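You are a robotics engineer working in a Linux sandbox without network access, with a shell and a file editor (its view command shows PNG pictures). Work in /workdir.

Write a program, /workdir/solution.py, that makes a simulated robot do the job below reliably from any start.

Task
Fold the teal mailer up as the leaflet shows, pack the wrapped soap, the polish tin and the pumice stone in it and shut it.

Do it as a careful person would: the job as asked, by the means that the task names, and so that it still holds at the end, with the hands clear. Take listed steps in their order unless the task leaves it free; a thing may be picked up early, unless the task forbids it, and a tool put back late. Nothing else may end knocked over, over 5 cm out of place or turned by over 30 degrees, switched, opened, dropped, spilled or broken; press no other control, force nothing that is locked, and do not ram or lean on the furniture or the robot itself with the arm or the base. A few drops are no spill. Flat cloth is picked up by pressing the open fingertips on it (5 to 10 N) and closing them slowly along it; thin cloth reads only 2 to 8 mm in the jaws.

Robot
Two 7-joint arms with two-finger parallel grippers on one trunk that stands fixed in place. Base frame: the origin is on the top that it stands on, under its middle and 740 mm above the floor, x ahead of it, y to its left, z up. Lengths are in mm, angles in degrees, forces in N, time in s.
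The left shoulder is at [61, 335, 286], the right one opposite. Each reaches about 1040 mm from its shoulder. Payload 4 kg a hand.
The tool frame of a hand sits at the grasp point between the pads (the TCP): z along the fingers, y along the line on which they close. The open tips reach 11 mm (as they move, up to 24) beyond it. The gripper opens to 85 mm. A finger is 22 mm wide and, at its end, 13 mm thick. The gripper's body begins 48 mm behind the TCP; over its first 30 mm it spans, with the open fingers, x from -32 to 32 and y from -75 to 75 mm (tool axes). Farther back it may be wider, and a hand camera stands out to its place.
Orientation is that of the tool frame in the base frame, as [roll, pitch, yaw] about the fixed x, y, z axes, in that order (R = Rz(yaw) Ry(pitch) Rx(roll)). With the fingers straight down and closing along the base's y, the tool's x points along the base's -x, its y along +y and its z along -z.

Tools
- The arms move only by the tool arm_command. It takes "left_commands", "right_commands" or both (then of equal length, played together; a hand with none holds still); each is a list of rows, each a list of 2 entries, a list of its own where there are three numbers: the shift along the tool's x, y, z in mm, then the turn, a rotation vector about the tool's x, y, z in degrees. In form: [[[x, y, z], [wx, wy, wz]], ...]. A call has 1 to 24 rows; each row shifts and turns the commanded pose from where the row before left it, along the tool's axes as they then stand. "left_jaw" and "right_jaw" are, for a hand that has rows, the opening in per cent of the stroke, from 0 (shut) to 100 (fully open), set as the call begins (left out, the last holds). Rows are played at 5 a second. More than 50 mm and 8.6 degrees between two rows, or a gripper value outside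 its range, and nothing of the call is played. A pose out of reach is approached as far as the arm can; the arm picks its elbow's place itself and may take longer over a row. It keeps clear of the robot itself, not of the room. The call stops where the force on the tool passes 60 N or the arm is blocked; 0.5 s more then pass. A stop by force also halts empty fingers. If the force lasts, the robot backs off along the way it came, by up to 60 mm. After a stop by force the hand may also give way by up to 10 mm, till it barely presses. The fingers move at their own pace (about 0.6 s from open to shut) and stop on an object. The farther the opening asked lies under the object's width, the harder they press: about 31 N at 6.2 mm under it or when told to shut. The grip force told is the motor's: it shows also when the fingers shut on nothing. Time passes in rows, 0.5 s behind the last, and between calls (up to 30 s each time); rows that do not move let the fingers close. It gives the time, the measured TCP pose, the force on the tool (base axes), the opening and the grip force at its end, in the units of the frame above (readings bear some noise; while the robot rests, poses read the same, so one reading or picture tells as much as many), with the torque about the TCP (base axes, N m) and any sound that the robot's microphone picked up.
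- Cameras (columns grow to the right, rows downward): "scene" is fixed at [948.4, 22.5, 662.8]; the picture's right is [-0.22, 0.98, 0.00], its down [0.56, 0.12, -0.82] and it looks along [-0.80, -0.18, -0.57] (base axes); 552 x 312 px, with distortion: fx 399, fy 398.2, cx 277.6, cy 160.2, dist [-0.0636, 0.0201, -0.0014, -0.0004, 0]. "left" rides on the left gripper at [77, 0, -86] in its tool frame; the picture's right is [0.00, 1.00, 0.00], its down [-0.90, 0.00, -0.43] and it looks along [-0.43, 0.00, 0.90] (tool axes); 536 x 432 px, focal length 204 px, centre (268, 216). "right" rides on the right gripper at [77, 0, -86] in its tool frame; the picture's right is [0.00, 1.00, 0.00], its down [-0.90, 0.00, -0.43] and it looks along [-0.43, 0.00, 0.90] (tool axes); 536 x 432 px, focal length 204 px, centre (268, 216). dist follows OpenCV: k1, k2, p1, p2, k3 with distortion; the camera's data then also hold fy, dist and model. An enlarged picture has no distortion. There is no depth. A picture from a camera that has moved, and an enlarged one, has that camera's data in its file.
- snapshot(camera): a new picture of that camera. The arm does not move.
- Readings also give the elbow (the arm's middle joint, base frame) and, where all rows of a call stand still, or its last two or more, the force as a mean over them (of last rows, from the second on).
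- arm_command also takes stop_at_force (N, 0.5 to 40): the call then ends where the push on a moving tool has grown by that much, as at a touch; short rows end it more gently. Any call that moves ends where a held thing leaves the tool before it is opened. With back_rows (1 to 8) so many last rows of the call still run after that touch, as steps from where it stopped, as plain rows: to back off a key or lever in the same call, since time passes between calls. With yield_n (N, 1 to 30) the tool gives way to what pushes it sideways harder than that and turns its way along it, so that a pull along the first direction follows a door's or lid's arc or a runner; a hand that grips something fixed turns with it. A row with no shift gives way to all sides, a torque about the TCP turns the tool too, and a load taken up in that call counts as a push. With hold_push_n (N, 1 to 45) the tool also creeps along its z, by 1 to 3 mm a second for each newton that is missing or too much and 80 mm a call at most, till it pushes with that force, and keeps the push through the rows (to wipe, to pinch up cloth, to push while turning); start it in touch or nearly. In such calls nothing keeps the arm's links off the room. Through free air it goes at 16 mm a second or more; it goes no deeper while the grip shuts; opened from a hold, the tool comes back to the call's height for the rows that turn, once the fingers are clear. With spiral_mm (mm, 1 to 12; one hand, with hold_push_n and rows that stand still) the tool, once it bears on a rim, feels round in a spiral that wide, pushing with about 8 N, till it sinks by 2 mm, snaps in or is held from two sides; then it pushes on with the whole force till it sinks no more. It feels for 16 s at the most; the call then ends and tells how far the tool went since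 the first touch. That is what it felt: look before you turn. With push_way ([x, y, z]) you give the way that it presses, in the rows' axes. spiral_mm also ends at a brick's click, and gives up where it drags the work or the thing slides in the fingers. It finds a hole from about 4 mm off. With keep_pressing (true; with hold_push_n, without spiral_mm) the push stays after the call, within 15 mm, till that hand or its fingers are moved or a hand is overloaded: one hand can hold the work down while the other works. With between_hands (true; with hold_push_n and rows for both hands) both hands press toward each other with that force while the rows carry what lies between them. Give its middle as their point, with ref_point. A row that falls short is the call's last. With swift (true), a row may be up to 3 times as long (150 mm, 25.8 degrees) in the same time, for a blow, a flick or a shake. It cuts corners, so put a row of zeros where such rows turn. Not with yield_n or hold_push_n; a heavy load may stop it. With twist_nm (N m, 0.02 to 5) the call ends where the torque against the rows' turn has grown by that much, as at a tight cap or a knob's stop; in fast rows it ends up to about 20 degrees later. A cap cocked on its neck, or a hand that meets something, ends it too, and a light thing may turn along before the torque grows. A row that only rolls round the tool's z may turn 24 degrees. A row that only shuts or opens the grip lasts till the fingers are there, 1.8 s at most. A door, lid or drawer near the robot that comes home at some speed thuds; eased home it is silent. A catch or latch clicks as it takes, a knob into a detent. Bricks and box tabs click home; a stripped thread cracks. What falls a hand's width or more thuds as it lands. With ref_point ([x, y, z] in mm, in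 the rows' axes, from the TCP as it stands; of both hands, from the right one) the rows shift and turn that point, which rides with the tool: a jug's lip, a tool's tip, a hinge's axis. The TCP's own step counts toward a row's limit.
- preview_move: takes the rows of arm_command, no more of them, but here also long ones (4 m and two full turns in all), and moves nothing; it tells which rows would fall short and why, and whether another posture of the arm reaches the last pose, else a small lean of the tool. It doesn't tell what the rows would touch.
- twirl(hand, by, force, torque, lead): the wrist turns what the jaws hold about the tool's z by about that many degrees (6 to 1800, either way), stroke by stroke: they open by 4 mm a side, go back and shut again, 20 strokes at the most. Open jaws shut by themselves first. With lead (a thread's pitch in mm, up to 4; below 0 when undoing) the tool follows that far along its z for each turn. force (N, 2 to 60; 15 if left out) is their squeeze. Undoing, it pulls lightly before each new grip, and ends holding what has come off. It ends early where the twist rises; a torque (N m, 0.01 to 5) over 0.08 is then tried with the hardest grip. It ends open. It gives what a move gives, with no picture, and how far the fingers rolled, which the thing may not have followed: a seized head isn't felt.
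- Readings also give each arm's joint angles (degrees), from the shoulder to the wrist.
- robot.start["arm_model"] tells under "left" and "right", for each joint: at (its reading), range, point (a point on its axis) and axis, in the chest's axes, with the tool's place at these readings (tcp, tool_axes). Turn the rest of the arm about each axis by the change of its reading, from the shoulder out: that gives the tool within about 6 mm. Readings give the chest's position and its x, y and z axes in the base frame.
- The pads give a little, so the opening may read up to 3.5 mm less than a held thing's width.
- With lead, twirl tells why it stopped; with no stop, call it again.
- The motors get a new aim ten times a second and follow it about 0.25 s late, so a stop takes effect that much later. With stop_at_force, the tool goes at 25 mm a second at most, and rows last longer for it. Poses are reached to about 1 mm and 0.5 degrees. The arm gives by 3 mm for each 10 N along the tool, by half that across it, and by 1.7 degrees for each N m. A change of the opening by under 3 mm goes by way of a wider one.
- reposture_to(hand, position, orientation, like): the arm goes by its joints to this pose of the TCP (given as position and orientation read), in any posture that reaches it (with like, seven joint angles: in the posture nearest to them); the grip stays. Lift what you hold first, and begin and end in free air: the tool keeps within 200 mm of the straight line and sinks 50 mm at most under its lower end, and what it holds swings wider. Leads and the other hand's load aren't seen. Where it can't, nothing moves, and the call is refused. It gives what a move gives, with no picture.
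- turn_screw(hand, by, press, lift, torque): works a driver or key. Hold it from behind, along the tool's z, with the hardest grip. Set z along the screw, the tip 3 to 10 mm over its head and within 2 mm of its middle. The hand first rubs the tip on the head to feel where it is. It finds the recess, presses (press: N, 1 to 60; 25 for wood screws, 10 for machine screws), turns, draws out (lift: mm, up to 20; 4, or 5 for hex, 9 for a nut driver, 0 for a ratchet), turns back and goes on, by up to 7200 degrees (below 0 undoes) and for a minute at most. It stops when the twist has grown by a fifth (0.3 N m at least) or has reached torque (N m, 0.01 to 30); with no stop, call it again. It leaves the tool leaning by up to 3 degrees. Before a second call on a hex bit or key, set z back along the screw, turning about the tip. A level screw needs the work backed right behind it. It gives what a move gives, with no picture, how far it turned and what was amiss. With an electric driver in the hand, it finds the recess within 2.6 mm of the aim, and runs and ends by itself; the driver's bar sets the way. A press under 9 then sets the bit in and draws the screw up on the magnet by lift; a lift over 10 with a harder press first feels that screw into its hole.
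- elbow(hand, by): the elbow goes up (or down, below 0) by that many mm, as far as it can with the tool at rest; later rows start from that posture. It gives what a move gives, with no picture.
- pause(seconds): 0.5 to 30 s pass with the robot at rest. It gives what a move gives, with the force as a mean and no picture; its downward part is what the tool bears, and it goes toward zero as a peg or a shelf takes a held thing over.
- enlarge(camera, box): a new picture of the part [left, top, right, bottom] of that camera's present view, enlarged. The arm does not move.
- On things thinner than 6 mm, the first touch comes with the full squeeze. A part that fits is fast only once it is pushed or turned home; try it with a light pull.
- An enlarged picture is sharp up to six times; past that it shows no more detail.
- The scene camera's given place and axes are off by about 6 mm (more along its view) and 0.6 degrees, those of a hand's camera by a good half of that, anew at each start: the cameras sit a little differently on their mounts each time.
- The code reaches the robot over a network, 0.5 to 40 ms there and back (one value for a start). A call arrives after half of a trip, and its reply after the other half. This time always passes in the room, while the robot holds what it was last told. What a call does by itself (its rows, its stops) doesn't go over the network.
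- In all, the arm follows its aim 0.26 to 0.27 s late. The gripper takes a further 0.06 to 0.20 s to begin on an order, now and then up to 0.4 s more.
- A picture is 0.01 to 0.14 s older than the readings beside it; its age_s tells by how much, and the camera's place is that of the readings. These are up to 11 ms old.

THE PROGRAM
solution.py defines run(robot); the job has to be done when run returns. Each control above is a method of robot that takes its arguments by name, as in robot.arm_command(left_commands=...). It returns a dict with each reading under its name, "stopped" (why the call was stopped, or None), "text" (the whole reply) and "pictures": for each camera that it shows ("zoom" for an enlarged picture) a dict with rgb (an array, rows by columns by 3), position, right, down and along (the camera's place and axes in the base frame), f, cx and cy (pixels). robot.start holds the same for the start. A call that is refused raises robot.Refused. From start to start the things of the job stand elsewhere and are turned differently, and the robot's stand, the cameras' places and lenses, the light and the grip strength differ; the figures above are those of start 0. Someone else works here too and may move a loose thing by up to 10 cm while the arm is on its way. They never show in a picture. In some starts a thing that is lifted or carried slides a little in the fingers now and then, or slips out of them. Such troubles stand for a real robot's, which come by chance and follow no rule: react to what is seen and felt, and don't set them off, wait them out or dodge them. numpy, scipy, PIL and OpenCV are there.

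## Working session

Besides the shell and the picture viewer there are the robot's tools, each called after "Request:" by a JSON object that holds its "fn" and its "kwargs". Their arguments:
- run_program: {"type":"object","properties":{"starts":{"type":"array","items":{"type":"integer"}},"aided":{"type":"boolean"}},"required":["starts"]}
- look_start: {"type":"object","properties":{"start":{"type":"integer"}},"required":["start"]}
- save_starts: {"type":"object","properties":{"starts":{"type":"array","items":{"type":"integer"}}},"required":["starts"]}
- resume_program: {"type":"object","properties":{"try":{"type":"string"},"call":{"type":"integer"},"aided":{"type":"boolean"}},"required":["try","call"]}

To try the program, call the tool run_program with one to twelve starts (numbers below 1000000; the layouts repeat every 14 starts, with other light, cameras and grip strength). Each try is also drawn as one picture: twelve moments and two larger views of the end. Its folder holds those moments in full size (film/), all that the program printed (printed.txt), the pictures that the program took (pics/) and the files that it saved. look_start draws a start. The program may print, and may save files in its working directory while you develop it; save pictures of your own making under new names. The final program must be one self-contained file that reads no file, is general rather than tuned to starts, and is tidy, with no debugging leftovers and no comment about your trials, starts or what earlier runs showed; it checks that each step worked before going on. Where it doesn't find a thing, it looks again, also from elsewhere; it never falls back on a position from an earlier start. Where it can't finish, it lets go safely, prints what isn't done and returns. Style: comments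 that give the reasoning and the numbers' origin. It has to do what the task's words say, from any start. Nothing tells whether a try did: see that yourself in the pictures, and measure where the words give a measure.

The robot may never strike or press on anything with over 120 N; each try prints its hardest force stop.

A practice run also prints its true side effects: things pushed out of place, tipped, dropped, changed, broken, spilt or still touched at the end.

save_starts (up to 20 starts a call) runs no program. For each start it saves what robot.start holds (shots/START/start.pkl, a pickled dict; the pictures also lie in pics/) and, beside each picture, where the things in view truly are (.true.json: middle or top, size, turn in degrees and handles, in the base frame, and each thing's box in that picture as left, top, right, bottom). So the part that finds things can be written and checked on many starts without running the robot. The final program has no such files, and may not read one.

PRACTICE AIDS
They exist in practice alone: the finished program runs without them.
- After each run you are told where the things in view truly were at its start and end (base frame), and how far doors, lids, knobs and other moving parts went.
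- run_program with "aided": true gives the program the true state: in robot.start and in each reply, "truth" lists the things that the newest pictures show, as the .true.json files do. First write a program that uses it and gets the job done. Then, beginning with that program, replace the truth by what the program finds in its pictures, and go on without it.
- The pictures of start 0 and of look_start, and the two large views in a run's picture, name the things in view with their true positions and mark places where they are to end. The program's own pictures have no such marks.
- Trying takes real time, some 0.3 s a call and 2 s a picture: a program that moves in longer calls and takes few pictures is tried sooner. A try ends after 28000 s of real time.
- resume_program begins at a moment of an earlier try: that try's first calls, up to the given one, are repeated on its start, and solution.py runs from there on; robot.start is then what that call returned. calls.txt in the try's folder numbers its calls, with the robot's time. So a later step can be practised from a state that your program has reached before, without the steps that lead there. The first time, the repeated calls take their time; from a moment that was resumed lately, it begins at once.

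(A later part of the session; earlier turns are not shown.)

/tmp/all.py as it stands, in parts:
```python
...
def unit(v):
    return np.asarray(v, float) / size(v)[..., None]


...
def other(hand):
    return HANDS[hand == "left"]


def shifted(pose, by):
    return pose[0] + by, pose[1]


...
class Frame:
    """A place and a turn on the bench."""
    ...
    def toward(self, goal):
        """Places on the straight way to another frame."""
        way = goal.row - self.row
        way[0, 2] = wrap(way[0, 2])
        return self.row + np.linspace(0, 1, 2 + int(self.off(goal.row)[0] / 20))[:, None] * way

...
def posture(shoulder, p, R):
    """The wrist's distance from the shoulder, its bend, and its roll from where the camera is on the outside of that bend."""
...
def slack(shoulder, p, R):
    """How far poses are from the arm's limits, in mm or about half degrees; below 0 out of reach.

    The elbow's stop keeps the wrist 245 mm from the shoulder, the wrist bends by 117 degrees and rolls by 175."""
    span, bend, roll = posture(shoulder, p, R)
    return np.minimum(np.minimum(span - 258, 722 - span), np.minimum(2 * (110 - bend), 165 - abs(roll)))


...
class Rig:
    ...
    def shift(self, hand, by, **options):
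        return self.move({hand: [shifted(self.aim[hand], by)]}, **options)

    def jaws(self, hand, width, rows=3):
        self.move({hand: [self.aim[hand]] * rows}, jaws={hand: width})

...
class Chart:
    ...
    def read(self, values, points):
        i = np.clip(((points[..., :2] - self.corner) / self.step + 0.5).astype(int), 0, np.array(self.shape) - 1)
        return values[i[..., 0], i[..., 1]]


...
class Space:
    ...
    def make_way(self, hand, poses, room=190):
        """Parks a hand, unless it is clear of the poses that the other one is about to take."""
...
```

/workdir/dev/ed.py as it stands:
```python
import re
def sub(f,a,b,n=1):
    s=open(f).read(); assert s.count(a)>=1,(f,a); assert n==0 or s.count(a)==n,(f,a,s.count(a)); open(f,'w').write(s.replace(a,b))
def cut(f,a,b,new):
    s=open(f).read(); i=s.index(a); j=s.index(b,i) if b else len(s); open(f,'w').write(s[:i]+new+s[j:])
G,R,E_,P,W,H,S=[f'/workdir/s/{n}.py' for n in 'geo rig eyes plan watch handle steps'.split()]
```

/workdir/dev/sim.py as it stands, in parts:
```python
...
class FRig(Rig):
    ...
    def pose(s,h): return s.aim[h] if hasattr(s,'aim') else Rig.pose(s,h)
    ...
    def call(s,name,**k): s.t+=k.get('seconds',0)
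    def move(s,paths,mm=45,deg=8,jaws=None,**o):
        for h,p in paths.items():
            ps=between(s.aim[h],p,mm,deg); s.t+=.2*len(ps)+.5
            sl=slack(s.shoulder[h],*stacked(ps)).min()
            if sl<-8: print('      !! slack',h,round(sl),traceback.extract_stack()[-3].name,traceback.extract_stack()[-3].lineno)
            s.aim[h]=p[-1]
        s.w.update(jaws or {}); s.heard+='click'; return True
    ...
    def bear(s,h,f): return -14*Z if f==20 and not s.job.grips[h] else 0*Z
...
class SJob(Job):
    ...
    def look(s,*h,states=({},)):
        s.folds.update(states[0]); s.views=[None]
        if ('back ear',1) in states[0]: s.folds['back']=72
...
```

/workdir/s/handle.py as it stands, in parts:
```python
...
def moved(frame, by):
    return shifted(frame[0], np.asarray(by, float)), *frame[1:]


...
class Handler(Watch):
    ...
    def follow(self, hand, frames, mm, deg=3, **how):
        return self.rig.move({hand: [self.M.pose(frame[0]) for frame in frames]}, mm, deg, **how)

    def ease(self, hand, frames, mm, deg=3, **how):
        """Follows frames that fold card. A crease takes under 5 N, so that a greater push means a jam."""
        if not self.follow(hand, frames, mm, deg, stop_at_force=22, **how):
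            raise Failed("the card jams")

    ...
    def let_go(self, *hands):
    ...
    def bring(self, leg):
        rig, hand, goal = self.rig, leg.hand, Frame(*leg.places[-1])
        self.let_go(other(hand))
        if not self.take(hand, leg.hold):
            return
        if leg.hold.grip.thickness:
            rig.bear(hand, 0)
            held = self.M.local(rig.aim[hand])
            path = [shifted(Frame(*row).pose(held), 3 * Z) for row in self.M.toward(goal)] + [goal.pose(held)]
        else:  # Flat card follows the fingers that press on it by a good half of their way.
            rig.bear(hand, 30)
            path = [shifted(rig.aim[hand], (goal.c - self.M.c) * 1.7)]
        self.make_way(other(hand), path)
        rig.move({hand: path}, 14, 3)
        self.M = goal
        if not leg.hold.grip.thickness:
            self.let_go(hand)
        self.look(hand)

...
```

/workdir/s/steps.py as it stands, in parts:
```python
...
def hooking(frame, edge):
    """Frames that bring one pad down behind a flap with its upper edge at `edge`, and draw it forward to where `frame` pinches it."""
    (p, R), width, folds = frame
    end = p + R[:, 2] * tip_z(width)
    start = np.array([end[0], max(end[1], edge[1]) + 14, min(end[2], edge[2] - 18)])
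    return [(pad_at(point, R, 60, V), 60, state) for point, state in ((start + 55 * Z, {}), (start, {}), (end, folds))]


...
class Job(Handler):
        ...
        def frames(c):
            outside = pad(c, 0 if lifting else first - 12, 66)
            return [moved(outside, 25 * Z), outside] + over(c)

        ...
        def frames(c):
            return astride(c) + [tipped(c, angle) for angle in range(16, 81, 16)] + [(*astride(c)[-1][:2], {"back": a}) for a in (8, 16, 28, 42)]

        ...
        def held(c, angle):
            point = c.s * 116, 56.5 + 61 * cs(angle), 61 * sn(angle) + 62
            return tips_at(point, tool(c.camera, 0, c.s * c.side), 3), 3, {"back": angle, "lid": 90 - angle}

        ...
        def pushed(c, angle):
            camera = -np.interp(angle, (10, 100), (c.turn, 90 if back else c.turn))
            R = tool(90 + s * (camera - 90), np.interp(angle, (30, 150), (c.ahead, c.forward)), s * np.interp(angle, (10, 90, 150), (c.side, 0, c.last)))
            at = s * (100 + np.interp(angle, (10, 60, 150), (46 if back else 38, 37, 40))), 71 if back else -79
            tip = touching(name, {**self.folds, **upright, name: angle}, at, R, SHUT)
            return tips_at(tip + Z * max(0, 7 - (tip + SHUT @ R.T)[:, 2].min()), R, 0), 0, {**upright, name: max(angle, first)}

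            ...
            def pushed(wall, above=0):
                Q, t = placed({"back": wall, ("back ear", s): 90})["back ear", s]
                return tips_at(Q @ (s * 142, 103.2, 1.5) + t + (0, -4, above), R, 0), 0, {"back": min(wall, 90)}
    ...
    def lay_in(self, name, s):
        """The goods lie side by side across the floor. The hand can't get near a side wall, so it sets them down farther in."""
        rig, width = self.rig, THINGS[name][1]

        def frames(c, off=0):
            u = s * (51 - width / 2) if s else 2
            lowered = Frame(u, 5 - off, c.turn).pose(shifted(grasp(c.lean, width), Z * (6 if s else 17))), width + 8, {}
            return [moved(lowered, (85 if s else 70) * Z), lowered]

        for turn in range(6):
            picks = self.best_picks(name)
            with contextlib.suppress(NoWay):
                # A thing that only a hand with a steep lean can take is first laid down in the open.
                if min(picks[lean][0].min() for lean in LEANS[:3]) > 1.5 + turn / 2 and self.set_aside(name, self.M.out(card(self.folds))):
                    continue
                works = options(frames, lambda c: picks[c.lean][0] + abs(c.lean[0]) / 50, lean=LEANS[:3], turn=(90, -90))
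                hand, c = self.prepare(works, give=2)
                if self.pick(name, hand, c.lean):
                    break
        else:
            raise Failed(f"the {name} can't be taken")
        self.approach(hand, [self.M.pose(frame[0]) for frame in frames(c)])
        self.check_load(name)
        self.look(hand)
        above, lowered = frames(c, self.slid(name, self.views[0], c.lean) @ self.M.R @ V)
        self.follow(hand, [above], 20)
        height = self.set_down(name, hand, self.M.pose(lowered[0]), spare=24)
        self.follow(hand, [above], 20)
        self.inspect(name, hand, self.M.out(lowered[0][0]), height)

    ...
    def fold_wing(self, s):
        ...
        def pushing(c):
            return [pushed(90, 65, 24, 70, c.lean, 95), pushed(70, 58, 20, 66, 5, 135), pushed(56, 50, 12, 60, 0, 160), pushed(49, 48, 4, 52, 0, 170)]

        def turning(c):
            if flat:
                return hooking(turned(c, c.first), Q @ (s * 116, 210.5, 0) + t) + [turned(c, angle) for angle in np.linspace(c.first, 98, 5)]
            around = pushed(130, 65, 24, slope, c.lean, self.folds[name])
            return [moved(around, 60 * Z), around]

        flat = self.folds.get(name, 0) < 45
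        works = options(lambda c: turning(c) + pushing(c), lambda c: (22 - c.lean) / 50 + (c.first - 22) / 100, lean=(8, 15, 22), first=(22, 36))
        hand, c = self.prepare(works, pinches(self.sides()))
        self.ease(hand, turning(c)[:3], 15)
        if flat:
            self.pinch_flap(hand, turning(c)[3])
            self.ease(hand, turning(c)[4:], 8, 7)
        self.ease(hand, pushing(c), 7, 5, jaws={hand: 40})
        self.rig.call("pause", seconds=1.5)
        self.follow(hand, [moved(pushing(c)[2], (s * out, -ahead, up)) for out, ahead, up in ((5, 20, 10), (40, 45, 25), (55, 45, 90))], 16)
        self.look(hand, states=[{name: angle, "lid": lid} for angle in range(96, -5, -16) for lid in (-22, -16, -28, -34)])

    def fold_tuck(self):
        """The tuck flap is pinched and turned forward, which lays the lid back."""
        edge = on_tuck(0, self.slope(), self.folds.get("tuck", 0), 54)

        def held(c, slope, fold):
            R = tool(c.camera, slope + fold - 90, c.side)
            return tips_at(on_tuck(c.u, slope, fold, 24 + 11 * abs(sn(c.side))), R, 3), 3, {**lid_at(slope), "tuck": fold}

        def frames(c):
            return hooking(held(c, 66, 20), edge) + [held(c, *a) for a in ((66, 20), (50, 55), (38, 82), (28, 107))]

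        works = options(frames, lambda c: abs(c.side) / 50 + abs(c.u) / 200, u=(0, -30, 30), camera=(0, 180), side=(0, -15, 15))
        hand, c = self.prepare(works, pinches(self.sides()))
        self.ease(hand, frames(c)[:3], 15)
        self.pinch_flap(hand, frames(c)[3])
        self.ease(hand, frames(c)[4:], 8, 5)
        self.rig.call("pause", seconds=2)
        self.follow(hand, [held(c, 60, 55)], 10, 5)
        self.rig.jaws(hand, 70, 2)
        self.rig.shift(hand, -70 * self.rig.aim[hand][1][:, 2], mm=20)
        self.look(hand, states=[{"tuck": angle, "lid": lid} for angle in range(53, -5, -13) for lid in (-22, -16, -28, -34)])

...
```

```bash
cd /workdir && grep -n -B8 -A3 "REACH" runs/071_start14/log.txt runs/071_start21/log.txt | cut -d: -f2- | sed 's/^runs[^ ]*log.txt-//' | cut -c1-200
```

```text
657-   plan 0.54 at [283.5 -31.5  14. ] stay left [u=0 cam=180 sid=-15] hold [u=35 v=-56.5 cam=0 for=0 sid=15] 0.8s
658-824 1092s travel L[1,112,246] F[-1,0,0] w60.1 (rF[1,-1,11]) dM=[0, -3],1.0    
659-825 elbow left [116, -3, 48, 119, 20, 58, 88] 
660-   look#827 [286.3 -33.9  14.9] dM=[-3, -1],0.1 share 0.73 bw=88/84 l=-20/-29 rlw=102/97 llw=96/101 0.2s
661-828 1097s ease L[1,79,192] F[1,1,1] w60.1 (rF[1,0,10]) dM=[-3, -1],0.1 l=-10   
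662-829 1098s pinch_flap L[0,107,188] F[1,-7,-2] w3.2 (rF[1,4,11]) dM=[-4, 3],0.1,tilt2 tf=16 l=-16   
663-830 1102s ease L[0,143,136] F[0,4,6] w2.8 (rF[0,3,11]) dM=[-4, 1],0.1 tf=102 l=-50   
664-831 1104s fold_tuck L[0,143,136] F[-1,5,6] w2.8 R[27,-56,27] F[0,2,10] w3.0 dM=[-4, 1],0.1    
665:832 1106s fold_tuck L[0,116,170] F[-2,1,3] w2.8 (rF[-1,0,11]) OFF[1, 7, -12]M[0.02, 0.25, 0.08] left hand out of reach, approached as far as the arm can: row 5 (row 5: the arm would meet the other
666-FAILED a pose was out of reach
667-833 1107s withdraw L[0,115,171] F[0,0,-1] w43.8 (rF[0,1,9]) dM=[-3, 1],0.1 tf=56 l=-21   
668:834 1108s withdraw L[0,115,171] F[0,0,0] w43.8 (rF[1,2,12]) dM=[-3, 1],0.1    REACH
669-835 1109s bear R[27,-57,27] F[2,1,4] w3.0 dM=[-4, 0],0.1    
670-836 1109s bear R[26,-58,27] F[-1,-1,2] w3.0 dM=[-6, -2],0.1    
671-837 1111s let_go R[27,-58,29] F[0,-1,0] w44.0 dM=[-6, -2],0.1    
--
619-765 reposture_to left [76, 2, -6, 118, 8, 46, 42] 
620-767 1035s travel L[-114,87,190] F[0,0,0] w60.0 (rF[-3,0,14]) dM=[3, 1],0.1    
621-   look#769 [292.7 -50.3  30.4] dM=[0, -3],-0.4 share 0.90 bw=88/86 l=-23/-22 rlw=96/96 0.2s
622-770 1040s ease L[-117,40,139] F[0,1,0] w60.0 (rF[-1,1,15]) dM=[0, -3],-0.4 llw=8 l=-4   
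623-771 1042s pinch_flap L[-124,63,131] F[6,-4,0] w3.2 (rF[-3,1,12]) dM=[-3, -3],1.6 llw=20 bw=88 l=-14   
624-772 1045s ease L[-88,45,137] F[-1,3,0] w2.6 (rF[-1,1,13]) dM=[0, -2],-0.4 llw=98 l=-12   
625-773 1048s ease L[-29,79,108] F[-1,-1,1] w39.9 (rF[1,2,14]) dM=[1, -1],-0.4 l=-32 llw=172 bw=84   
626-774 1050s fold_wing L[-29,79,109] F[-1,0,1] w39.9 R[32,-59,27] F[1,3,14] w3.2 dM=[2, -2],-0.4    
627:775 1052s fold_wing L[-82,22,156] F[0,0,0] w39.9 (rF[2,1,12]) OFF[9, 0, -51]M[0.03, -0.01, 0.03] left hand out of reach, approached as far as the arm can: row 8 (row 8: the arm would meet the othe
628-FAILED a pose was out of reach
629:776 1053s withdraw L[-81,22,156] F[1,0,0] w39.9 (rF[1,2,13]) dM=[2, -2],-0.4    REACH
630-777 1054s bear R[30,-60,27] F[-2,1,4] w2.8 dM=[0, -3],-0.4    
631-778 1055s bear R[30,-61,27] F[-2,-1,0] w2.8 dM=[-1, -4],-0.4    
632-779 1056s let_go R[31,-61,28] F[0,1,0] w44.0 dM=[-1, -4],-0.4    
```

```bash
cd /workdir && grep -h "REACH" runs/071_start14/log.txt runs/071_start21/log.txt | grep -o "out of reach.*" | cut -c1-300; grep -B6 -A3 "^159 " runs/071_start14/log.txt | cut -c1-220;  grep -B12 -A3 "^287 " runs/071_start16/log.txt | cut -c1-220; grep -E "^(159|158) |^(159|158):" runs/071_start14/calls.txt | cut -c1-600
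```

```text
out of reach, approached as far as the arm can: row 5 (row 5: the arm would meet the other arm; short by 6.0 m|left joints allow a turn about the tool's z of: [100.0, -10.0]|stops so far: 1, the hardest at 60 N dM=[-3, 1],0.1 tf=65 l=-28   REACH
out of reach, approached as far as the arm can: row 8 (row 8: the arm would meet the other arm; short by 11.0 |left joints allow a turn about the tool's z of: [0.0, -200.0] dM=[2, -2],-0.4 llw=95 l=-21   REACH
153 199s take L[-1,1,17] F[0,0,1] w0.0 dM=[-1, 2],-0.5    
154 200s take L[0,0,3] F[1,0,0] w0.0 dM=[-1, 2],-0.5    
155 201s bear L[-1,0,3] F[3,3,13] w0.0 dM=[-1, 2],-0.5    
156 202s bear L[-1,0,3] F[5,6,22] w0.0 dM=[-1, 2],-0.5    
157 203s bear L[-1,0,2] F[6,7,25] w0.0 dM=[-1, 2],-0.5    
158 203s bear L[-1,-1,3] F[6,9,28] w0.0 dM=[-2, 2],-0.5    
159 207s bring L[169,-12,3] F[1,1,2] w0.0 dM=[126, -12],5.5   STOP stopped in row 15 (left hand): the force on the tool passed its limit at 60 N (the readings are from after the stop); the commanded pose is now the measu
FAILED stopped in row 15 (left hand): the force on the tool passed its limit at 60 N (the readings are from after the stop); the commanded pose is now the measured one
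160 208s withdraw R[-426,-414,250] F[1,0,1] w58.3 dM=[126, -12],5.5    
161 210s let_go L[170,-12,47] F[0,0,0] w0.0 dM=[126, -12],5.5    
270 295s travel R[-44,-8,237] F[0,0,-1] w0.0 dM=[2, 0],-0.3    
274 298s travel R[56,-35,294] F[-1,0,0] w0.0 dM=[2, 0],-0.3    
   look#276 [ 199.8 -387.4  100.5] dM=[1, 1],-0.5 share 0.95 fw=5/6 5.4s
=== 5 lift the front wall call 276 t 298 cpu 38
   plan 2.82 at [ 229.8 -372.4  100.5]  right [u=40 cam=180 sid=0 for=25] hold [u=70 v=29 cam=-90 for=0 sid=30] 4.2s
279 309s travel R[-60,2,51] F[0,0,0] w0.0 dM=[1, 1],-0.5    
   look#281 [ 200.3 -388.8  100.3] dM=[2, 1],-0.3 share 0.94 fw=4/6 0.1s
282 310s take R[-59,0,22] F[0,0,0] w0.0 dM=[2, 1],-0.3    
283 312s take R[-60,1,7] F[0,0,0] w0.0 dM=[2, 1],-0.3    
284 312s bear R[-60,0,4] F[-2,0,18] w0.0 dM=[2, 1],-0.3    
285 313s bear R[-60,0,4] F[-2,0,26] w0.0 dM=[2, 1],-0.3    
286 314s bear R[-60,1,4] F[-2,0,29] w0.0 dM=[2, 1],-0.3    
287 315s bring R[-46,-30,6] F[1,0,6] w0.0 dM=[13, -21],0.7   STOP stopped in row 5 (right hand): the force on the tool passed its limit at 60 N (the readings are from after the stop); the commanded pose is now the measur
FAILED stopped in row 5 (right hand): the force on the tool passed its limit at 60 N (the readings are from after the stop); the commanded pose is now the measured one
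288 316s withdraw L[252,-163,248] F[0,1,0] w48.5 (rF[0,-1,6]) dM=[13, -21],0.7    
289 317s let_go R[-46,-29,48] F[0,0,0] w0.0 dM=[13, -21],0.7    
158 203.4 s arm_command
159 206.9 s arm_command
```

```bash
cd /workdir && python3 - <<'EOF'
exec(open('dev/ed.py').read())
sub(R,'''    """How far poses are from the arm's limits, in mm''','''    """How far poses in a row are from the arm's limits, in mm''')
sub(R,'''    span, bend, roll = posture(shoulder, p, R)
    return np.minimum(''','''    span, bend, roll = posture(shoulder, p, R)
    roll = np.degrees(np.unwrap(np.radians(roll)))
    return np.minimum(''')
cut(H,'''            path = [shifted(Frame(*row).pose(held), 3 * Z)''','''        self.look(hand)

    def hold(''','''            path, push = [shifted(Frame(*row).pose(held), 3 * Z) for row in self.M.toward(goal)] + [goal.pose(held)], {}
        else:  # Flat card follows the fingers that press on it by three quarters of their way, once the arm has given by 10 mm.
            rig.bear(hand, 26)
            path = [shifted(rig.aim[hand], (goal.c - self.M.c) / 0.75 + 10 * unit(goal.c - self.M.c))]
            push = dict(hold_push_n=26, push_way=(-rig.aim[hand][1][2]).tolist())
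        self.make_way(other(hand), path)
        rig.move({hand: path}, 14, 3, **push)
        self.M = goal
        if push:
            self.let_go(hand)
            rig.aim[hand] = rig.pose(hand)
''')
sub(S,'''            return [pushed(90, 65, 24, 70, c.lean, 95), pushed(70, 58, 20, 66, 5, 135), pushed(56, 50, 12, 60, 0, 160), pushed(49, 48, 4, 52, 0, 170)]
''','''            pushes = [pushed(90, 65, 24, 70, c.lean, 95), pushed(70, 58, 20, 66, 5, 135), pushed(56, 50, 12, 60, 0, 160), pushed(49, 48, 4, 52, 0, 170)]
            return pushes + [moved(pushes[2], (s * out, -ahead, up)) for out, ahead, up in ((5, 20, 10), (40, 45, 25), (55, 45, 90))]
''')
sub(S,'self.ease(hand, pushing(c), 7, 5, jaws={hand: 40})','self.ease(hand, pushing(c)[:4], 7, 5, jaws={hand: 40})')
sub(S,'self.follow(hand, [moved(pushing(c)[2], (s * out, -ahead, up)) for out, ahead, up in ((5, 20, 10), (40, 45, 25), (55, 45, 90))], 16)','self.follow(hand, pushing(c)[4:], 16)')
sub(S,'''            return hooking(held(c, 66, 20), edge) + [held(c, *a) for a in ((66, 20), (50, 55), (38, 82), (28, 107))]
''','''            turning = [held(c, *angles) for angles in ((66, 20), (50, 55), (38, 82), (28, 107), (60, 55))]
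            return hooking(turning[0], edge) + turning + [moved(turning[-1], -70 * turning[-1][0][1][:, 2])]
''')
sub(S,'''        self.ease(hand, frames(c)[4:], 8, 5)
        self.rig.call("pause", seconds=2)
        self.follow(hand, [held(c, 60, 55)], 10, 5)
        self.rig.jaws(hand, 70, 2)
        self.rig.shift(hand, -70 * self.rig.aim[hand][1][:, 2], mm=20)
''','''        self.ease(hand, frames(c)[4:7], 8, 5)
        self.rig.call("pause", seconds=2)
        self.follow(hand, frames(c)[7:8], 10, 5)
        self.rig.jaws(hand, 70, 2)
        self.follow(hand, frames(c)[8:], 20)
''')
EOF
cat simall; grep -n "hold_push\|bring\|1\.7\|drag" dev/sim.py | head; (./simall "13 2 6 1 3 8 9" "7 0 5 4 10 11 12" > /tmp/simall.txt 2>&1 &) ; sleep 2; ./b
```

```text
#!/bin/bash
# simall "A layouts" "B layouts" [flags]
cd /workdir; (OMP_NUM_THREADS=1 python3 dev/sim.py $1 $3 > /tmp/oA 2>&1 &  OMP_NUM_THREADS=1 python3 dev/sim.py $2 $3 > /tmp/oB 2>&1; wait); cat /tmp/oA /tmp/oB | cut -c1-200 | awk '$0!~/^  [a-z ]/ || /->\[-?[0-9]*, -?[0-9]*\]|NOWAY|False| [2-9]\.[0-9][0-9] [lr] |!!|cpu/'
68:    def bring(s,leg):
69:        s.notes.append(f'carry{leg.hand[0].upper()}({leg.cost:.1f})->{leg.places[-1].round().astype(int).tolist()}'); super().bring(leg)
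built
```

Request:
{"fn": "run_program", "kwargs": {"starts": [16,13,14], "aided": true}}

```text
start 16: the program ran to its end; ended at 577 s after 509 calls; force stops 0; side effects: none; picture: runs/075_start16/film.png
truly, at the start (base frame, mm): teal mailer middle [203.0, -388.0, 2.0], turned 98.0 degrees; wrapped soap middle [284.0, -67.0, 9.0], turned 178.0 degrees; teal mailer inside top [199.0, -388.0, 3.0], turned 98.0 degrees; polish tin middle [112.0, -52.0, 9.0], turned -25.0 degrees; terminal cap middle [295.0, 95.0, 13.0], turned 90.0 degrees; ball finial middle [298.0, -738.0, 17.0], turned 90.0 degrees; tall peg middle [225.0, -738.0, 59.0], turned 90.0 degrees; heating element middle [155.0, 95.0, 68.0], turned 90.0 degrees; terminal cap middle [295.0, 150.0, 13.0], turned 90.0 degrees; clamp bar middle [232.0, 123.0, 14.0], turned 90.0 degrees; teal mailer right front ear middle [270.0, -252.0, 2.0], turned to -0.0 degrees (shut 90.0, open 0.0); teal mailer left front ear middle [306.0, -499.0, 2.0], turned to -0.0 degrees (shut 90.0, open 0.0); ball finial middle [298.0, -798.0, 17.0], turned 90.0 degrees; tall peg middle [225.0, -795.0, 59.0], turned 90.0 degrees; teal mailer right inner wall middle [174.0, -189.0, 2.0], turned to 0.0 degrees (shut 90.0, open 0.0); teal mailer left inner wall middle [232.0, -587.0, 2.0], turned to 0.0 degrees (shut 90.0, open 0.0)
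truly, at the end (base frame, mm): teal mailer middle [200.0, -387.0, 2.0], turned 100.0 degrees; wrapped soap middle [310.0, 16.0, 9.0], turned 177.0 degrees; teal mailer inside top [196.0, -388.0, 3.0], turned 100.0 degrees; polish tin middle [-69.0, -610.0, 9.0], turned -29.0 degrees; pumice stone middle [291.0, -112.0, 9.0], turned -90.0 degrees; teal mailer left front ear middle [283.0, -500.0, 30.0], turned to -10.3 degrees (shut 90.0, open 0.0); heating element middle [155.0, 95.0, 68.0], turned 90.0 degrees; terminal cap middle [295.0, 95.0, 13.0], turned 90.0 degrees; teal mailer front wall middle [257.0, -377.0, 32.0], turned to 86.0 degrees (shut 90.0, open 0.0); teal mailer left wall top middle [228.0, -553.0, 2.0], turned to -0.0 degrees (shut 90.0, open 0.0); teal mailer left outer wall middle [222.0, -519.0, 2.0], turned to 0.0 degrees (shut 90.0, open 0.0); clamp bar middle [232.0, 123.0, 14.0], turned 90.0 degrees; teal mailer left inner wall middle [233.0, -586.0, 2.0], turned to -0.0 degrees (shut 90.0, open 0.0); heating element middle [155.0, 160.0, 68.0], turned 90.0 degrees; teal mailer right front ear middle [241.0, -254.0, 30.0], turned to -10.3 degrees (shut 90.0, open 0.0); rod thermostat middle [70.0, 125.0, 79.0], turned 90.0 degrees
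truly, parts that move: teal mailer right front ear turns from 90 (shut) to 0 (open) degrees: -0 at the start, -24.7 to -0 on the way, -10.3 at the end; teal mailer left front ear turns from 90 (shut) to 0 (open) degrees: -0 at the start, -24.7 to -0 on the way, -10.3 at the end; teal mailer right inner wall turns from 90 (shut) to 0 (open) degrees: 0 at the start, -0.1 to 0 on the way, -0.1 at the end; teal mailer left inner wall turns from 90 (shut) to 0 (open) degrees: 0 at the start, 0 to 0 on the way, -0 at the end; teal mailer right outer wall turns from 90 (shut) to 0 (open) degrees: -0 at the start, -0 to 0.6 on the way, 0.1 at the end; teal mailer right wall top turns from 90 (shut) to 0 (open) degrees: 0 at the start, -0.1 to 0 on the way, -0.1 at the end; teal mailer front wall turns from 90 (shut) to 0 (open) degrees: 0 at the start, 0 to 145.3 on the way, 86 at the end; teal mailer right back ear turns from 90 (shut) to 0 (open) degrees: 0 at the start, 0 to 0 on the way, 0 at the end
Could not raise the back wall: the mailer does not come to rest at a good place
Could not raise the back wall: the pumice stone can't be set aside
Could not raise the back wall: the mailer does not come to rest at a good place
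Could not raise the back wall: the mailer does not come to rest at a good place
Not done: raise the back wall, fold the back wall, fold the first front ear, fold the first back ear, roll the first side wall, fold the second front ear, fold the second back ear, roll the second side wall, pack the wrapped soap, push the wrapped soap aside, pack the polish tin, push the polish tin aside, pack the pumice stone, fold the first wing, fold the second wing, fold the tuck flap, shut the lid
calls 509 pics 72 t 577 cpu 395

start 13: the program ran to its end; ended at 1031 s after 823 calls; force stops 0; side effects: none; picture: runs/075_start13/film.png
truly, at the start (base frame, mm): teal mailer middle [270.0, -368.0, 2.0], turned 90.0 degrees; wrapped soap middle [262.0, -20.0, 9.0], turned -108.0 degrees; teal mailer inside top [266.0, -368.0, 3.0], turned 90.0 degrees; polish tin middle [148.0, 0.0, 9.0], turned -111.0 degrees; pumice stone middle [49.0, -110.0, 9.0], turned 4.0 degrees; teal mailer left front ear middle [356.0, -493.0, 2.0], turned to -0.0 degrees (shut 90.0, open 0.0); teal mailer left inner wall middle [270.0, -569.0, 2.0], turned to 0.0 degrees (shut 90.0, open 0.0); teal mailer left wall top middle [270.0, -536.0, 2.0], turned to 0.0 degrees (shut 90.0, open 0.0); teal mailer left outer wall middle [270.0, -502.0, 2.0], turned to -0.0 degrees (shut 90.0, open 0.0); ball finial middle [298.0, -738.0, 17.0], turned 90.0 degrees; teal mailer front wall middle [357.0, -368.0, 2.0], turned to -0.0 degrees (shut 90.0, open 0.0); ball finial middle [298.0, -798.0, 17.0], turned 90.0 degrees; teal mailer right front ear middle [356.0, -243.0, 2.0], turned to -0.0 degrees (shut 90.0, open 0.0); teal mailer left back ear middle [184.0, -493.0, 2.0],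 turned to 0.0 degrees (shut 90.0, open 0.0); teal mailer right inner wall middle [270.0, -167.0, 2.0], turned to 0.0 degrees (shut 90.0, open 0.0); teal mailer right wall top middle [270.0, -200.0, 2.0], turned to 0.0 degrees (shut 90.0, open 0.0)
truly, at the end (base frame, mm): teal mailer middle [255.0, -486.0, 2.0], turned 90.0 degrees; wrapped soap middle [252.0, -431.0, 12.0], turned 179.0 degrees; teal mailer inside top [251.0, -486.0, 3.0], turned 90.0 degrees; polish tin middle [248.0, -537.0, 12.0], turned -57.0 degrees; pumice stone middle [252.0, -483.0, 12.0], turned 0.0 degrees; tall peg middle [160.0, -738.0, 59.0], turned 90.0 degrees; tall peg middle [225.0, -738.0, 59.0], turned 90.0 degrees; tall peg middle [160.0, -795.0, 59.0], turned 90.0 degrees; tall peg middle [225.0, -795.0, 59.0], turned 90.0 degrees; teal mailer left wall top middle [254.0, -586.0, 63.0], turned to 80.3 degrees (shut 90.0, open 0.0); cutlery pot middle [62.0, -772.0, 48.0], turned 90.0 degrees; teal mailer left lid wing middle [251.0, -576.0, 38.0], turned to 96.1 degrees (shut 90.0, open 0.0); teal mailer left outer wall middle [254.0, -589.0, 32.0], turned to 89.6 degrees (shut 90.0, open 0.0); teal mailer left inner wall middle [254.0, -582.0, 34.0], turned to 99.0 degrees (shut 90.0, open 0.0); heating element middle [155.0, 95.0, 68.0], turned 90.0 degrees; ball finial middle [298.0, -738.0, 17.0], turned 90.0 degrees
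truly, parts that move: teal mailer left front ear turns from 90 (shut) to 0 (open) degrees: -0 at the start, -27.9 to 167.1 on the way, 89.5 at the end; teal mailer left inner wall turns from 90 (shut) to 0 (open) degrees: 0 at the start, 0 to 110 on the way, 99 at the end; teal mailer left wall top turns from 90 (shut) to 0 (open) degrees: 0 at the start, -1.2 to 90 on the way, 80.3 at the end; teal mailer left outer wall turns from 90 (shut) to 0 (open) degrees: -0 at the start, -0 to 90.5 on the way, 89.6 at the end; teal mailer front wall turns from 90 (shut) to 0 (open) degrees: -0 at the start, -0.1 to 146.8 on the way, 89.4 at the end; teal mailer right front ear turns from 90 (shut) to 0 (open) degrees: -0 at the start, -27.9 to 164.7 on the way, 89.5 at the end; teal mailer left back ear turns from 90 (shut) to 0 (open) degrees: 0 at the start, -22.8 to 166.8 on the way, 89.5 at the end; teal mailer right inner wall turns from 90 (shut) to 0 (open) degrees: 0 at the start, -0.1 to 121.1 on the way, 99.8 at the end
calls 823 pics 166 t 1031 cpu 112

start 14: the program ran to its end; ended at 1215 s after 963 calls; force stops 0; side effects: none; picture: runs/075_start14/film.png
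truly, at the start (base frame, mm): teal mailer middle [135.0, -168.0, 2.0], turned 48.0 degrees; wrapped soap middle [358.0, 9.0, 9.0], turned 72.0 degrees; polish tin middle [112.0, 142.0, 9.0], turned 180.0 degrees; pumice stone middle [235.0, 158.0, 9.0], turned 82.0 degrees; heating element middle [388.0, 170.0, 68.0], turned 45.0 degrees; heating element middle [434.0, 216.0, 68.0], turned 45.0 degrees; terminal cap middle [487.0, 71.0, 13.0], turned 45.0 degrees; clamp bar middle [463.0, 136.0, 14.0], turned 45.0 degrees; terminal cap middle [526.0, 110.0, 13.0], turned 45.0 degrees; rod thermostat middle [350.0, 252.0, 79.0], turned 45.0 degrees; brass thumb nut middle [572.0, 156.0, 18.0], turned 45.0 degrees; anode seal middle [526.0, 202.0, 16.0], turned 45.0 degrees; anode rod middle [413.0, 308.0, 60.0], turned 45.0 degrees; teal mailer right inner wall middle [271.0, -19.0, 2.0], turned to 0.0 degrees (shut 90.0, open 0.0); heater flange middle [622.0, 291.0, 94.0], turned 45.0 degrees; teal mailer right wall top middle [248.0, -44.0, 2.0], turned to 0.0 degrees (shut 90.0, open 0.0)
truly, at the end (base frame, mm): teal mailer middle [262.0, -18.0, 2.0], turned -14.0 degrees; rod thermostat middle [350.0, 252.0, 79.0], turned 45.0 degrees; anode rod middle [413.0, 308.0, 60.0], turned 45.0 degrees; heating element middle [434.0, 216.0, 68.0], turned 45.0 degrees; heating element middle [388.0, 170.0, 68.0], turned 45.0 degrees; heater flange middle [622.0, 291.0, 94.0], turned 45.0 degrees; heater flange leaflet middle [357.0, 555.0, 133.0], turned 45.0 degrees; clamp bar middle [463.0, 136.0, 14.0], turned 45.0 degrees; teal mailer right front ear middle [350.0, -74.0, 32.0], turned to 89.5 degrees (shut 90.0, open 0.0); teal mailer right wall top middle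 [359.0, -43.0, 63.0], turned to 81.5 degrees (shut 90.0, open 0.0); terminal cap middle [487.0, 71.0, 13.0], turned 45.0 degrees; teal mailer right outer wall middle [362.0, -44.0, 32.0], turned to 89.6 degrees (shut 90.0, open 0.0); teal mailer right inner wall middle [355.0, -42.0, 34.0], turned to 97.8 degrees (shut 90.0, open 0.0); teal mailer right lid wing middle [348.0, -39.0, 38.0], turned to 97.0 degrees (shut 90.0, open 0.0); flange cover middle [668.0, 521.0, 37.0], turned 45.0 degrees; teal mailer front wall middle [247.0, -74.0, 32.0], turned to 87.6 degrees (shut 90.0, open 0.0)
truly, parts that move: teal mailer right inner wall turns from 90 (shut) to 0 (open) degrees: 0 at the start, 0 to 119.5 on the way, 97.8 at the end; teal mailer right wall top turns from 90 (shut) to 0 (open) degrees: 0 at the start, -0.1 to 84.1 on the way, 81.5 at the end; teal mailer right outer wall turns from 90 (shut) to 0 (open) degrees: -0 at the start, -0.9 to 90.4 on the way, 89.6 at the end; teal mailer right front ear turns from 90 (shut) to 0 (open) degrees: -0 at the start, -13.1 to 162.2 on the way, 89.5 at the end; teal mailer front wall turns from 90 (shut) to 0 (open) degrees: 0 at the start, 0 to 141.2 on the way, 87.6 at the end; teal mailer back wall turns from 90 (shut) to 0 (open) degrees: -0 at the start, -0 to 120.7 on the way, 90.9 at the end; teal mailer right lid wing turns from 90 (shut) to 0 (open) degrees: 0 at the start, -0.5 to 172 on the way, 97 at the end; teal mailer lid turns from 90 (shut) to 0 (open) degrees: -0 at the start, -62.3 to 91.5 on the way, 91.5 at the end
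Could not fold the front wall: stopped in row 4 (left hand): the held thing left the tool; the commanded pose is now the measured one
calls 963 pics 191 t 1215 cpu 119
```

```bash
cd /workdir; grep -E "^===|plan |FAILED|see |preview" runs/075_start16/log.txt | cut -c1-190 | sed -n 5,70p; cat /tmp/simall.txt | head -70
```

```text
=== 2 lift the front wall call 52 t 38 cpu 6
   plan 1.98 at [ 203.4 -388.6   98.7] stay left [u=-40 cam=180 sid=15 for=5] hold [u=-45 v=29 cam=-90 for=-15 sid=-30] 3.4s
=== 3 fold the front wall call 87 t 89 cpu 9
   plan 1.42 at [ 200.5 -389.2   99.8] stay left [u=70 cam=180 sid=0 for=25] hold [u=-20 v=25 cam=90 for=0 sid=-30] 1.4s
=== 4 raise the back wall call 117 t 132 cpu 12
   plan 9.18 at [ 308.6 -189.3   75.5]  right [u=-70 v=-56.5 cam=0 for=0 sid=15] hold [u=50 v=88 cam=90 for=-16 sid=20] 3.7s
122 preview right hand would fall short: row 3 (row 3: joint 6, 7 at its end (1 is at the shoulder); short by 122.0 mm and 51.0 degrees; another posture of the arm reaches the last pose)
123 preview right hand would fall short: row 5, 6, 7 (row 5: joint 6, 7 at its end (1 is at the shoulder); short by 13.0 mm and 6.0 degrees; another posture of the arm reaches the last pose)
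124 preview right hand would fall short: row 3 (row 3: joint 6, 7 at its end (1 is at the shoulder); short by 122.0 mm and 51.0 degrees; another posture of the arm reaches the last pose)
125 preview right hand would fall short: row 5, 6, 7 (row 5: joint 6, 7 at its end (1 is at the shoulder); short by 13.0 mm and 6.0 degrees; another posture of the arm reaches the last pose)
131 preview right hand would fall short: row 3 (row 3: joint 6, 7 at its end (1 is at the shoulder); short by 122.0 mm and 51.0 degrees; another posture of the arm reaches the last pose)
132 preview right hand would fall short: row 5, 6, 7 (row 5: joint 6, 7 at its end (1 is at the shoulder); short by 13.0 mm and 6.0 degrees; another posture of the arm reaches the last pose)
133 preview right hand would fall short: row 3 (row 3: joint 6, 7 at its end (1 is at the shoulder); short by 122.0 mm and 51.0 degrees; another posture of the arm reaches the last pose)
134 preview right hand would fall short: row 5, 6, 7 (row 5: joint 6, 7 at its end (1 is at the shoulder); short by 13.0 mm and 6.0 degrees; another posture of the arm reaches the last pose)
   plan 9.28 at [ 308.6 -189.3   75.5]  right [u=-70 v=-56.5 cam=0 for=0 sid=15] hold [u=50 v=88 cam=90 for=-16 sid=20] 3.9s
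   see wrapped soap [285. -67.  -2.] true [284.0, -67.0, 9.0] 178.0
   see wrapped soap [309.  14.  -2.] true [310.0, 16.0, 9.0] 177.0
   plan 8.91 at [ 308.6 -189.3   75.5]  right [u=-70 v=-56.5 cam=0 for=0 sid=15] hold [u=50 v=88 cam=90 for=-16 sid=20] 4.5s
   plan 11.01 at [ 308.6 -189.3   75.5]  right [u=-70 v=-56.5 cam=0 for=0 sid=15] hold [u=50 v=88 cam=90 for=-16 sid=20] 4.6s
   plan 13.11 at [ 308.6 -189.3   75.5]  right [u=-70 v=-56.5 cam=0 for=0 sid=15] hold [u=50 v=88 cam=90 for=-16 sid=20] 4.3s
   plan 15.21 at [ 308.6 -189.3   75.5]  right [u=-70 v=-56.5 cam=0 for=0 sid=15] hold [u=50 v=88 cam=90 for=-16 sid=20] 4.4s
   plan 17.31 at [ 308.6 -189.3   75.5]  right [u=-70 v=-56.5 cam=0 for=0 sid=15] hold [u=50 v=88 cam=90 for=-16 sid=20] 4.6s
   plan 19.41 at [ 308.6 -189.3   75.5]  right [u=-70 v=-56.5 cam=0 for=0 sid=15] hold [u=50 v=88 cam=90 for=-16 sid=20] 4.5s
   plan 21.51 at [ 308.6 -189.3   75.5]  right [u=-70 v=-56.5 cam=0 for=0 sid=15] hold [u=50 v=88 cam=90 for=-16 sid=20] 4.3s
   plan 23.61 at [ 308.6 -189.3   75.5]  right [u=-70 v=-56.5 cam=0 for=0 sid=15] hold [u=50 v=88 cam=90 for=-16 sid=20] 4.5s
   plan 25.71 at [ 308.6 -189.3   75.5]  right [u=-70 v=-56.5 cam=0 for=0 sid=15] hold [u=50 v=88 cam=90 for=-16 sid=20] 4.2s
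   plan 27.81 at [ 308.6 -189.3   75.5]  right [u=-70 v=-56.5 cam=0 for=0 sid=15] hold [u=50 v=88 cam=90 for=-16 sid=20] 4.6s
   plan 29.91 at [ 308.6 -189.3   75.5]  right [u=-70 v=-56.5 cam=0 for=0 sid=15] hold [u=50 v=88 cam=90 for=-16 sid=20] 4.1s
   plan 32.01 at [ 308.6 -189.3   75.5]  right [u=-70 v=-56.5 cam=0 for=0 sid=15] hold [u=50 v=88 cam=90 for=-16 sid=20] 5.1s
   plan 34.11 at [ 308.6 -189.3   75.5]  right [u=-70 v=-56.5 cam=0 for=0 sid=15] hold [u=50 v=88 cam=90 for=-16 sid=20] 4.7s
   plan 36.21 at [ 308.6 -189.3   75.5]  right [u=-70 v=-56.5 cam=0 for=0 sid=15] hold [u=50 v=88 cam=90 for=-16 sid=20] 4.8s
FAILED the mailer does not come to rest at a good place
=== 5 raise the back wall call 228 t 267 cpu 154
   plan 8.70 at [ 308.6 -189.3   75.5]  right [u=-70 v=-56.5 cam=0 for=0 sid=15] hold [u=50 v=88 cam=90 for=-16 sid=20] 4.7s
   see pumice stone [  37. -149.  100.] true [38.0, -148.0, 9.0] -81.0
   see pumice stone [  37. -147.  100.] true [38.0, -148.0, 9.0] -81.0
250 preview right hand would fall short: row 6, 7 (row 6: joint 1 at its end (1 is at the shoulder); short by 97.0 mm and 11.0 degrees; another posture of the arm reaches the last pose)
251 preview right hand would fall short: row 6, 7 (row 6: joint 1 at its end (1 is at the shoulder); short by 98.0 mm and 12.0 degrees; another posture of the arm reaches the last pose)
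252 preview right hand would fall short: row 6, 7 (row 6: joint 1 at its end (1 is at the shoulder); short by 92.0 mm and 11.0 degrees; another posture of the arm reaches the last pose)
253 preview right hand would fall short: row 6, 7 (row 6: joint 1 at its end (1 is at the shoulder); short by 92.0 mm and 11.0 degrees; another posture of the arm reaches the last pose)
254 preview right hand would fall short: row 7 (row 7: joint 1 at its end (1 is at the shoulder); short by 33.0 mm and 2.0 degrees; another posture of the arm reaches the last pose)
255 preview right hand would fall short: row 7 (row 7: joint 1 at its end (1 is at the shoulder); short by 47.0 mm and 3.0 degrees; another posture of the arm reaches the last pose)
256 preview right hand would fall short: row 7 (row 7: joint 1 at its end (1 is at the shoulder); short by 31.0 mm and 2.0 degrees; another posture of the arm reaches the last pose)
257 preview right hand would fall short: row 7 (row 7: joint 1 at its end (1 is at the shoulder); short by 45.0 mm and 3.0 degrees; another posture of the arm reaches the last pose)
258 preview right hand would fall short: row 7 (row 7: joint 1 at its end (1 is at the shoulder); short by 33.0 mm and 2.0 degrees; another posture of the arm reaches the last pose)
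259 preview right hand would fall short: row 7 (row 7: joint 1 at its end (1 is at the shoulder); short by 47.0 mm and 3.0 degrees; another posture of the arm reaches the last pose)
260 preview right hand would fall short: row 7 (row 7: joint 1 at its end (1 is at the shoulder); short by 31.0 mm and 2.0 degrees; another posture of the arm reaches the last pose)
261 preview right hand would fall short: row 7 (row 7: joint 1 at its end (1 is at the shoulder); short by 45.0 mm and 3.0 degrees; another posture of the arm reaches the last pose)
262 preview right hand would fall short: row 6, 7 (row 6: joint 1 at its end (1 is at the shoulder); short by 162.0 mm and 35.0 degrees; another posture of the arm reaches the last pose)
263 preview right hand would fall short: row 6, 7 (row 6: joint 1 at its end (1 is at the shoulder); short by 161.0 mm and 35.0 degrees; another posture of the arm reaches the last pose)
264 preview right hand would fall short: row 6, 7 (row 6: joint 1 at its end (1 is at the shoulder); short by 157.0 mm and 34.0 degrees; another posture of the arm reaches the last pose)
265 preview right hand would fall short: row 6, 7 (row 6: joint 1 at its end (1 is at the shoulder); short by 155.0 mm and 34.0 degrees; another posture of the arm reaches the last pose)
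266 preview right hand would fall short: row 6, 7 (row 6: joint 1 at its end (1 is at the shoulder); short by 162.0 mm and 35.0 degrees; another posture of the arm reaches the last pose)
267 preview right hand would fall short: row 6, 7 (row 6: joint 1 at its end (1 is at the shoulder); short by 161.0 mm and 35.0 degrees; another posture of the arm reaches the last pose)
268 preview right hand would fall short: row 6, 7 (row 6: joint 1 at its end (1 is at the shoulder); short by 157.0 mm and 34.0 degrees; another posture of the arm reaches the last pose)
269 preview right hand would fall short: row 6, 7 (row 6: joint 1 at its end (1 is at the shoulder); short by 155.0 mm and 34.0 degrees; another posture of the arm reaches the last pose)
270 preview right hand would fall short: row 6, 7 (row 6: joint 1 at its end (1 is at the shoulder); short by 67.0 mm and 13.0 degrees; another posture of the arm reaches the last pose)
271 preview right hand would fall short: row 6, 7 (row 6: joint 1 at its end (1 is at the shoulder); short by 66.0 mm and 13.0 degrees; another posture of the arm reaches the last pose)
272 preview right hand would fall short: row 6, 7 (row 6: joint 1 at its end (1 is at the shoulder); short by 64.0 mm and 12.0 degrees; another posture of the arm reaches the last pose)
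273 preview right hand would fall short: row 6, 7 (row 6: joint 1 at its end (1 is at the shoulder); short by 63.0 mm and 12.0 degrees; another posture of the arm reaches the last pose)
274 preview right hand would fall short: row 6, 7 (row 6: joint 1 at its end (1 is at the shoulder); short by 67.0 mm and 13.0 degrees; another posture of the arm reaches the last pose)
275 preview right hand would fall short: row 6, 7 (row 6: joint 1 at its end (1 is at the shoulder); short by 66.0 mm and 13.0 degrees; another posture of the arm reaches the last pose)
276 preview right hand would fall short: row 6, 7 (row 6: joint 1 at its end (1 is at the shoulder); short by 64.0 mm and 12.0 degrees; another posture of the arm reaches the last pose)
277 preview right hand would fall short: row 6, 7 (row 6: joint 1 at its end (1 is at the shoulder); short by 63.0 mm and 12.0 degrees; another posture of the arm reaches the last pose)
278 preview right hand would fall short: row 6, 7 (row 6: joint 1 at its end (1 is at the shoulder); short by 97.0 mm and 11.0 degrees; another posture of the arm reaches the last pose)
279 preview right hand would fall short: row 6, 7 (row 6: joint 1 at its end (1 is at the shoulder); short by 98.0 mm and 12.0 degrees; another posture of the arm reaches the last pose)
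== layout 13 [ 270. -368.   89.]
      !! slack left -61 travel 74
      !! slack left -64 travel 74
  raise the back wall    2.90 r 30s stone->[-50, -590]  soap->[90, -610] h tin->[270, 10] carryR(0.2)->[293, -219, 60]
      !! slack left -135 travel 74
      !! slack left -72 travel 74
      !! slack left -52 travel 74
      !! slack left -135 travel 74
  cpu 89 robot 630
== layout 2 [ 203. -387.   98.]
  lift the front wall    2.00 l 4s
      !! slack right -95 travel 74
      !! slack right -146 travel 74
      !! slack left -38 travel 74
  raise the back wall    4.56 r 62s  soap->[-30, -610] h tin->[90, -610] stone->[170, -70] stone->[-30, -130] carryL(0.2)->[315, -195, 75] NOWAYl:hover NOWAYl:hover carryR(0.6)->[315, -195, 75]
      !! slack left -13 travel 74
      !! slack right -93 travel 74
      !! slack right -78 travel 74
  cpu 103 robot 670
== layout 6 [ 164. -127.   28.]
      !! slack right -135 travel 74
  raise the back wall    1.36 r 20s  soap->[190, 250] carryL(0.7)->[225, -161, 30] carryR(0.2)->[208, -178, -15]
      !! slack right -60 travel 74
      !! slack right -163 travel 74
      !! slack right -44 travel 74
      !! slack right -152 travel 74
  fold the first wing    2.01 l 10s
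  cpu 113 robot 639
== layout 1 [217. -78.  75.]
  lift the front wall    2.69 r 4s
      !! slack left -66 travel 74
      !! slack right -65 travel 74
      !! slack left -135 travel 74
      !! slack left -106 travel 74
      !! slack left -144 travel 74
  cpu 148 robot 544
== layout 3 [266. -64.  79.]
  lift the front wall    3.93 r 8s
      !! slack left -104 travel 74
  pack the polish tin    0.41 r 4s h tin->[270, 270]
  cpu 83 robot 549
== layout 8 [213. -69. 106.]
  lift the front wall    2.64 l 5s
      !! slack left -107 travel 74
      !! slack left -133 travel 74
  cpu 47 robot 551
== layout 9 [245. -46.  99.]
  lift the front wall    3.21 l 4s
      !! slack left -106 travel 74
      !! slack left -132 travel 74
  cpu 56 robot 535
== layout 7 [ 166. -194.   46.]
      !! slack right -160 travel 74
      !! slack left -138 travel 74
  fold the front wall    2.14 r 6s carryL(0.2)->[226, -179, 46]
      !! slack left -135 travel 74
      !! slack right -61 travel 74
  raise the back wall    0.91 r 22s NOWAYl:make_way  soap->[70, 150] stone->[230, 170] carryR(0.2)->[244, -143, 0]
  cpu 108 robot 680
== layout 0 [ 136. -167.   48.]
      !! slack left -142 travel 74
  fold the front wall    1.68 r 12s  soap->[150, 230] carryL(0.2)->[196, -137, 48]
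  raise the back wall    1.18 r 38s h tin->[70, 170] carryL(0.7)->[266, -198, 15] carryR(0.2)->[195, -195, -15]
  cpu 95 robot 668
== layout 5 [237.  23.  84.]
  lift the front wall    2.69 l 3s
      !! slack right -164 travel 74
      !! slack right -65 travel 74
  pack the pumice stone  0.00 r 2s stone->[190, 270]
  cpu 54 robot 538
```

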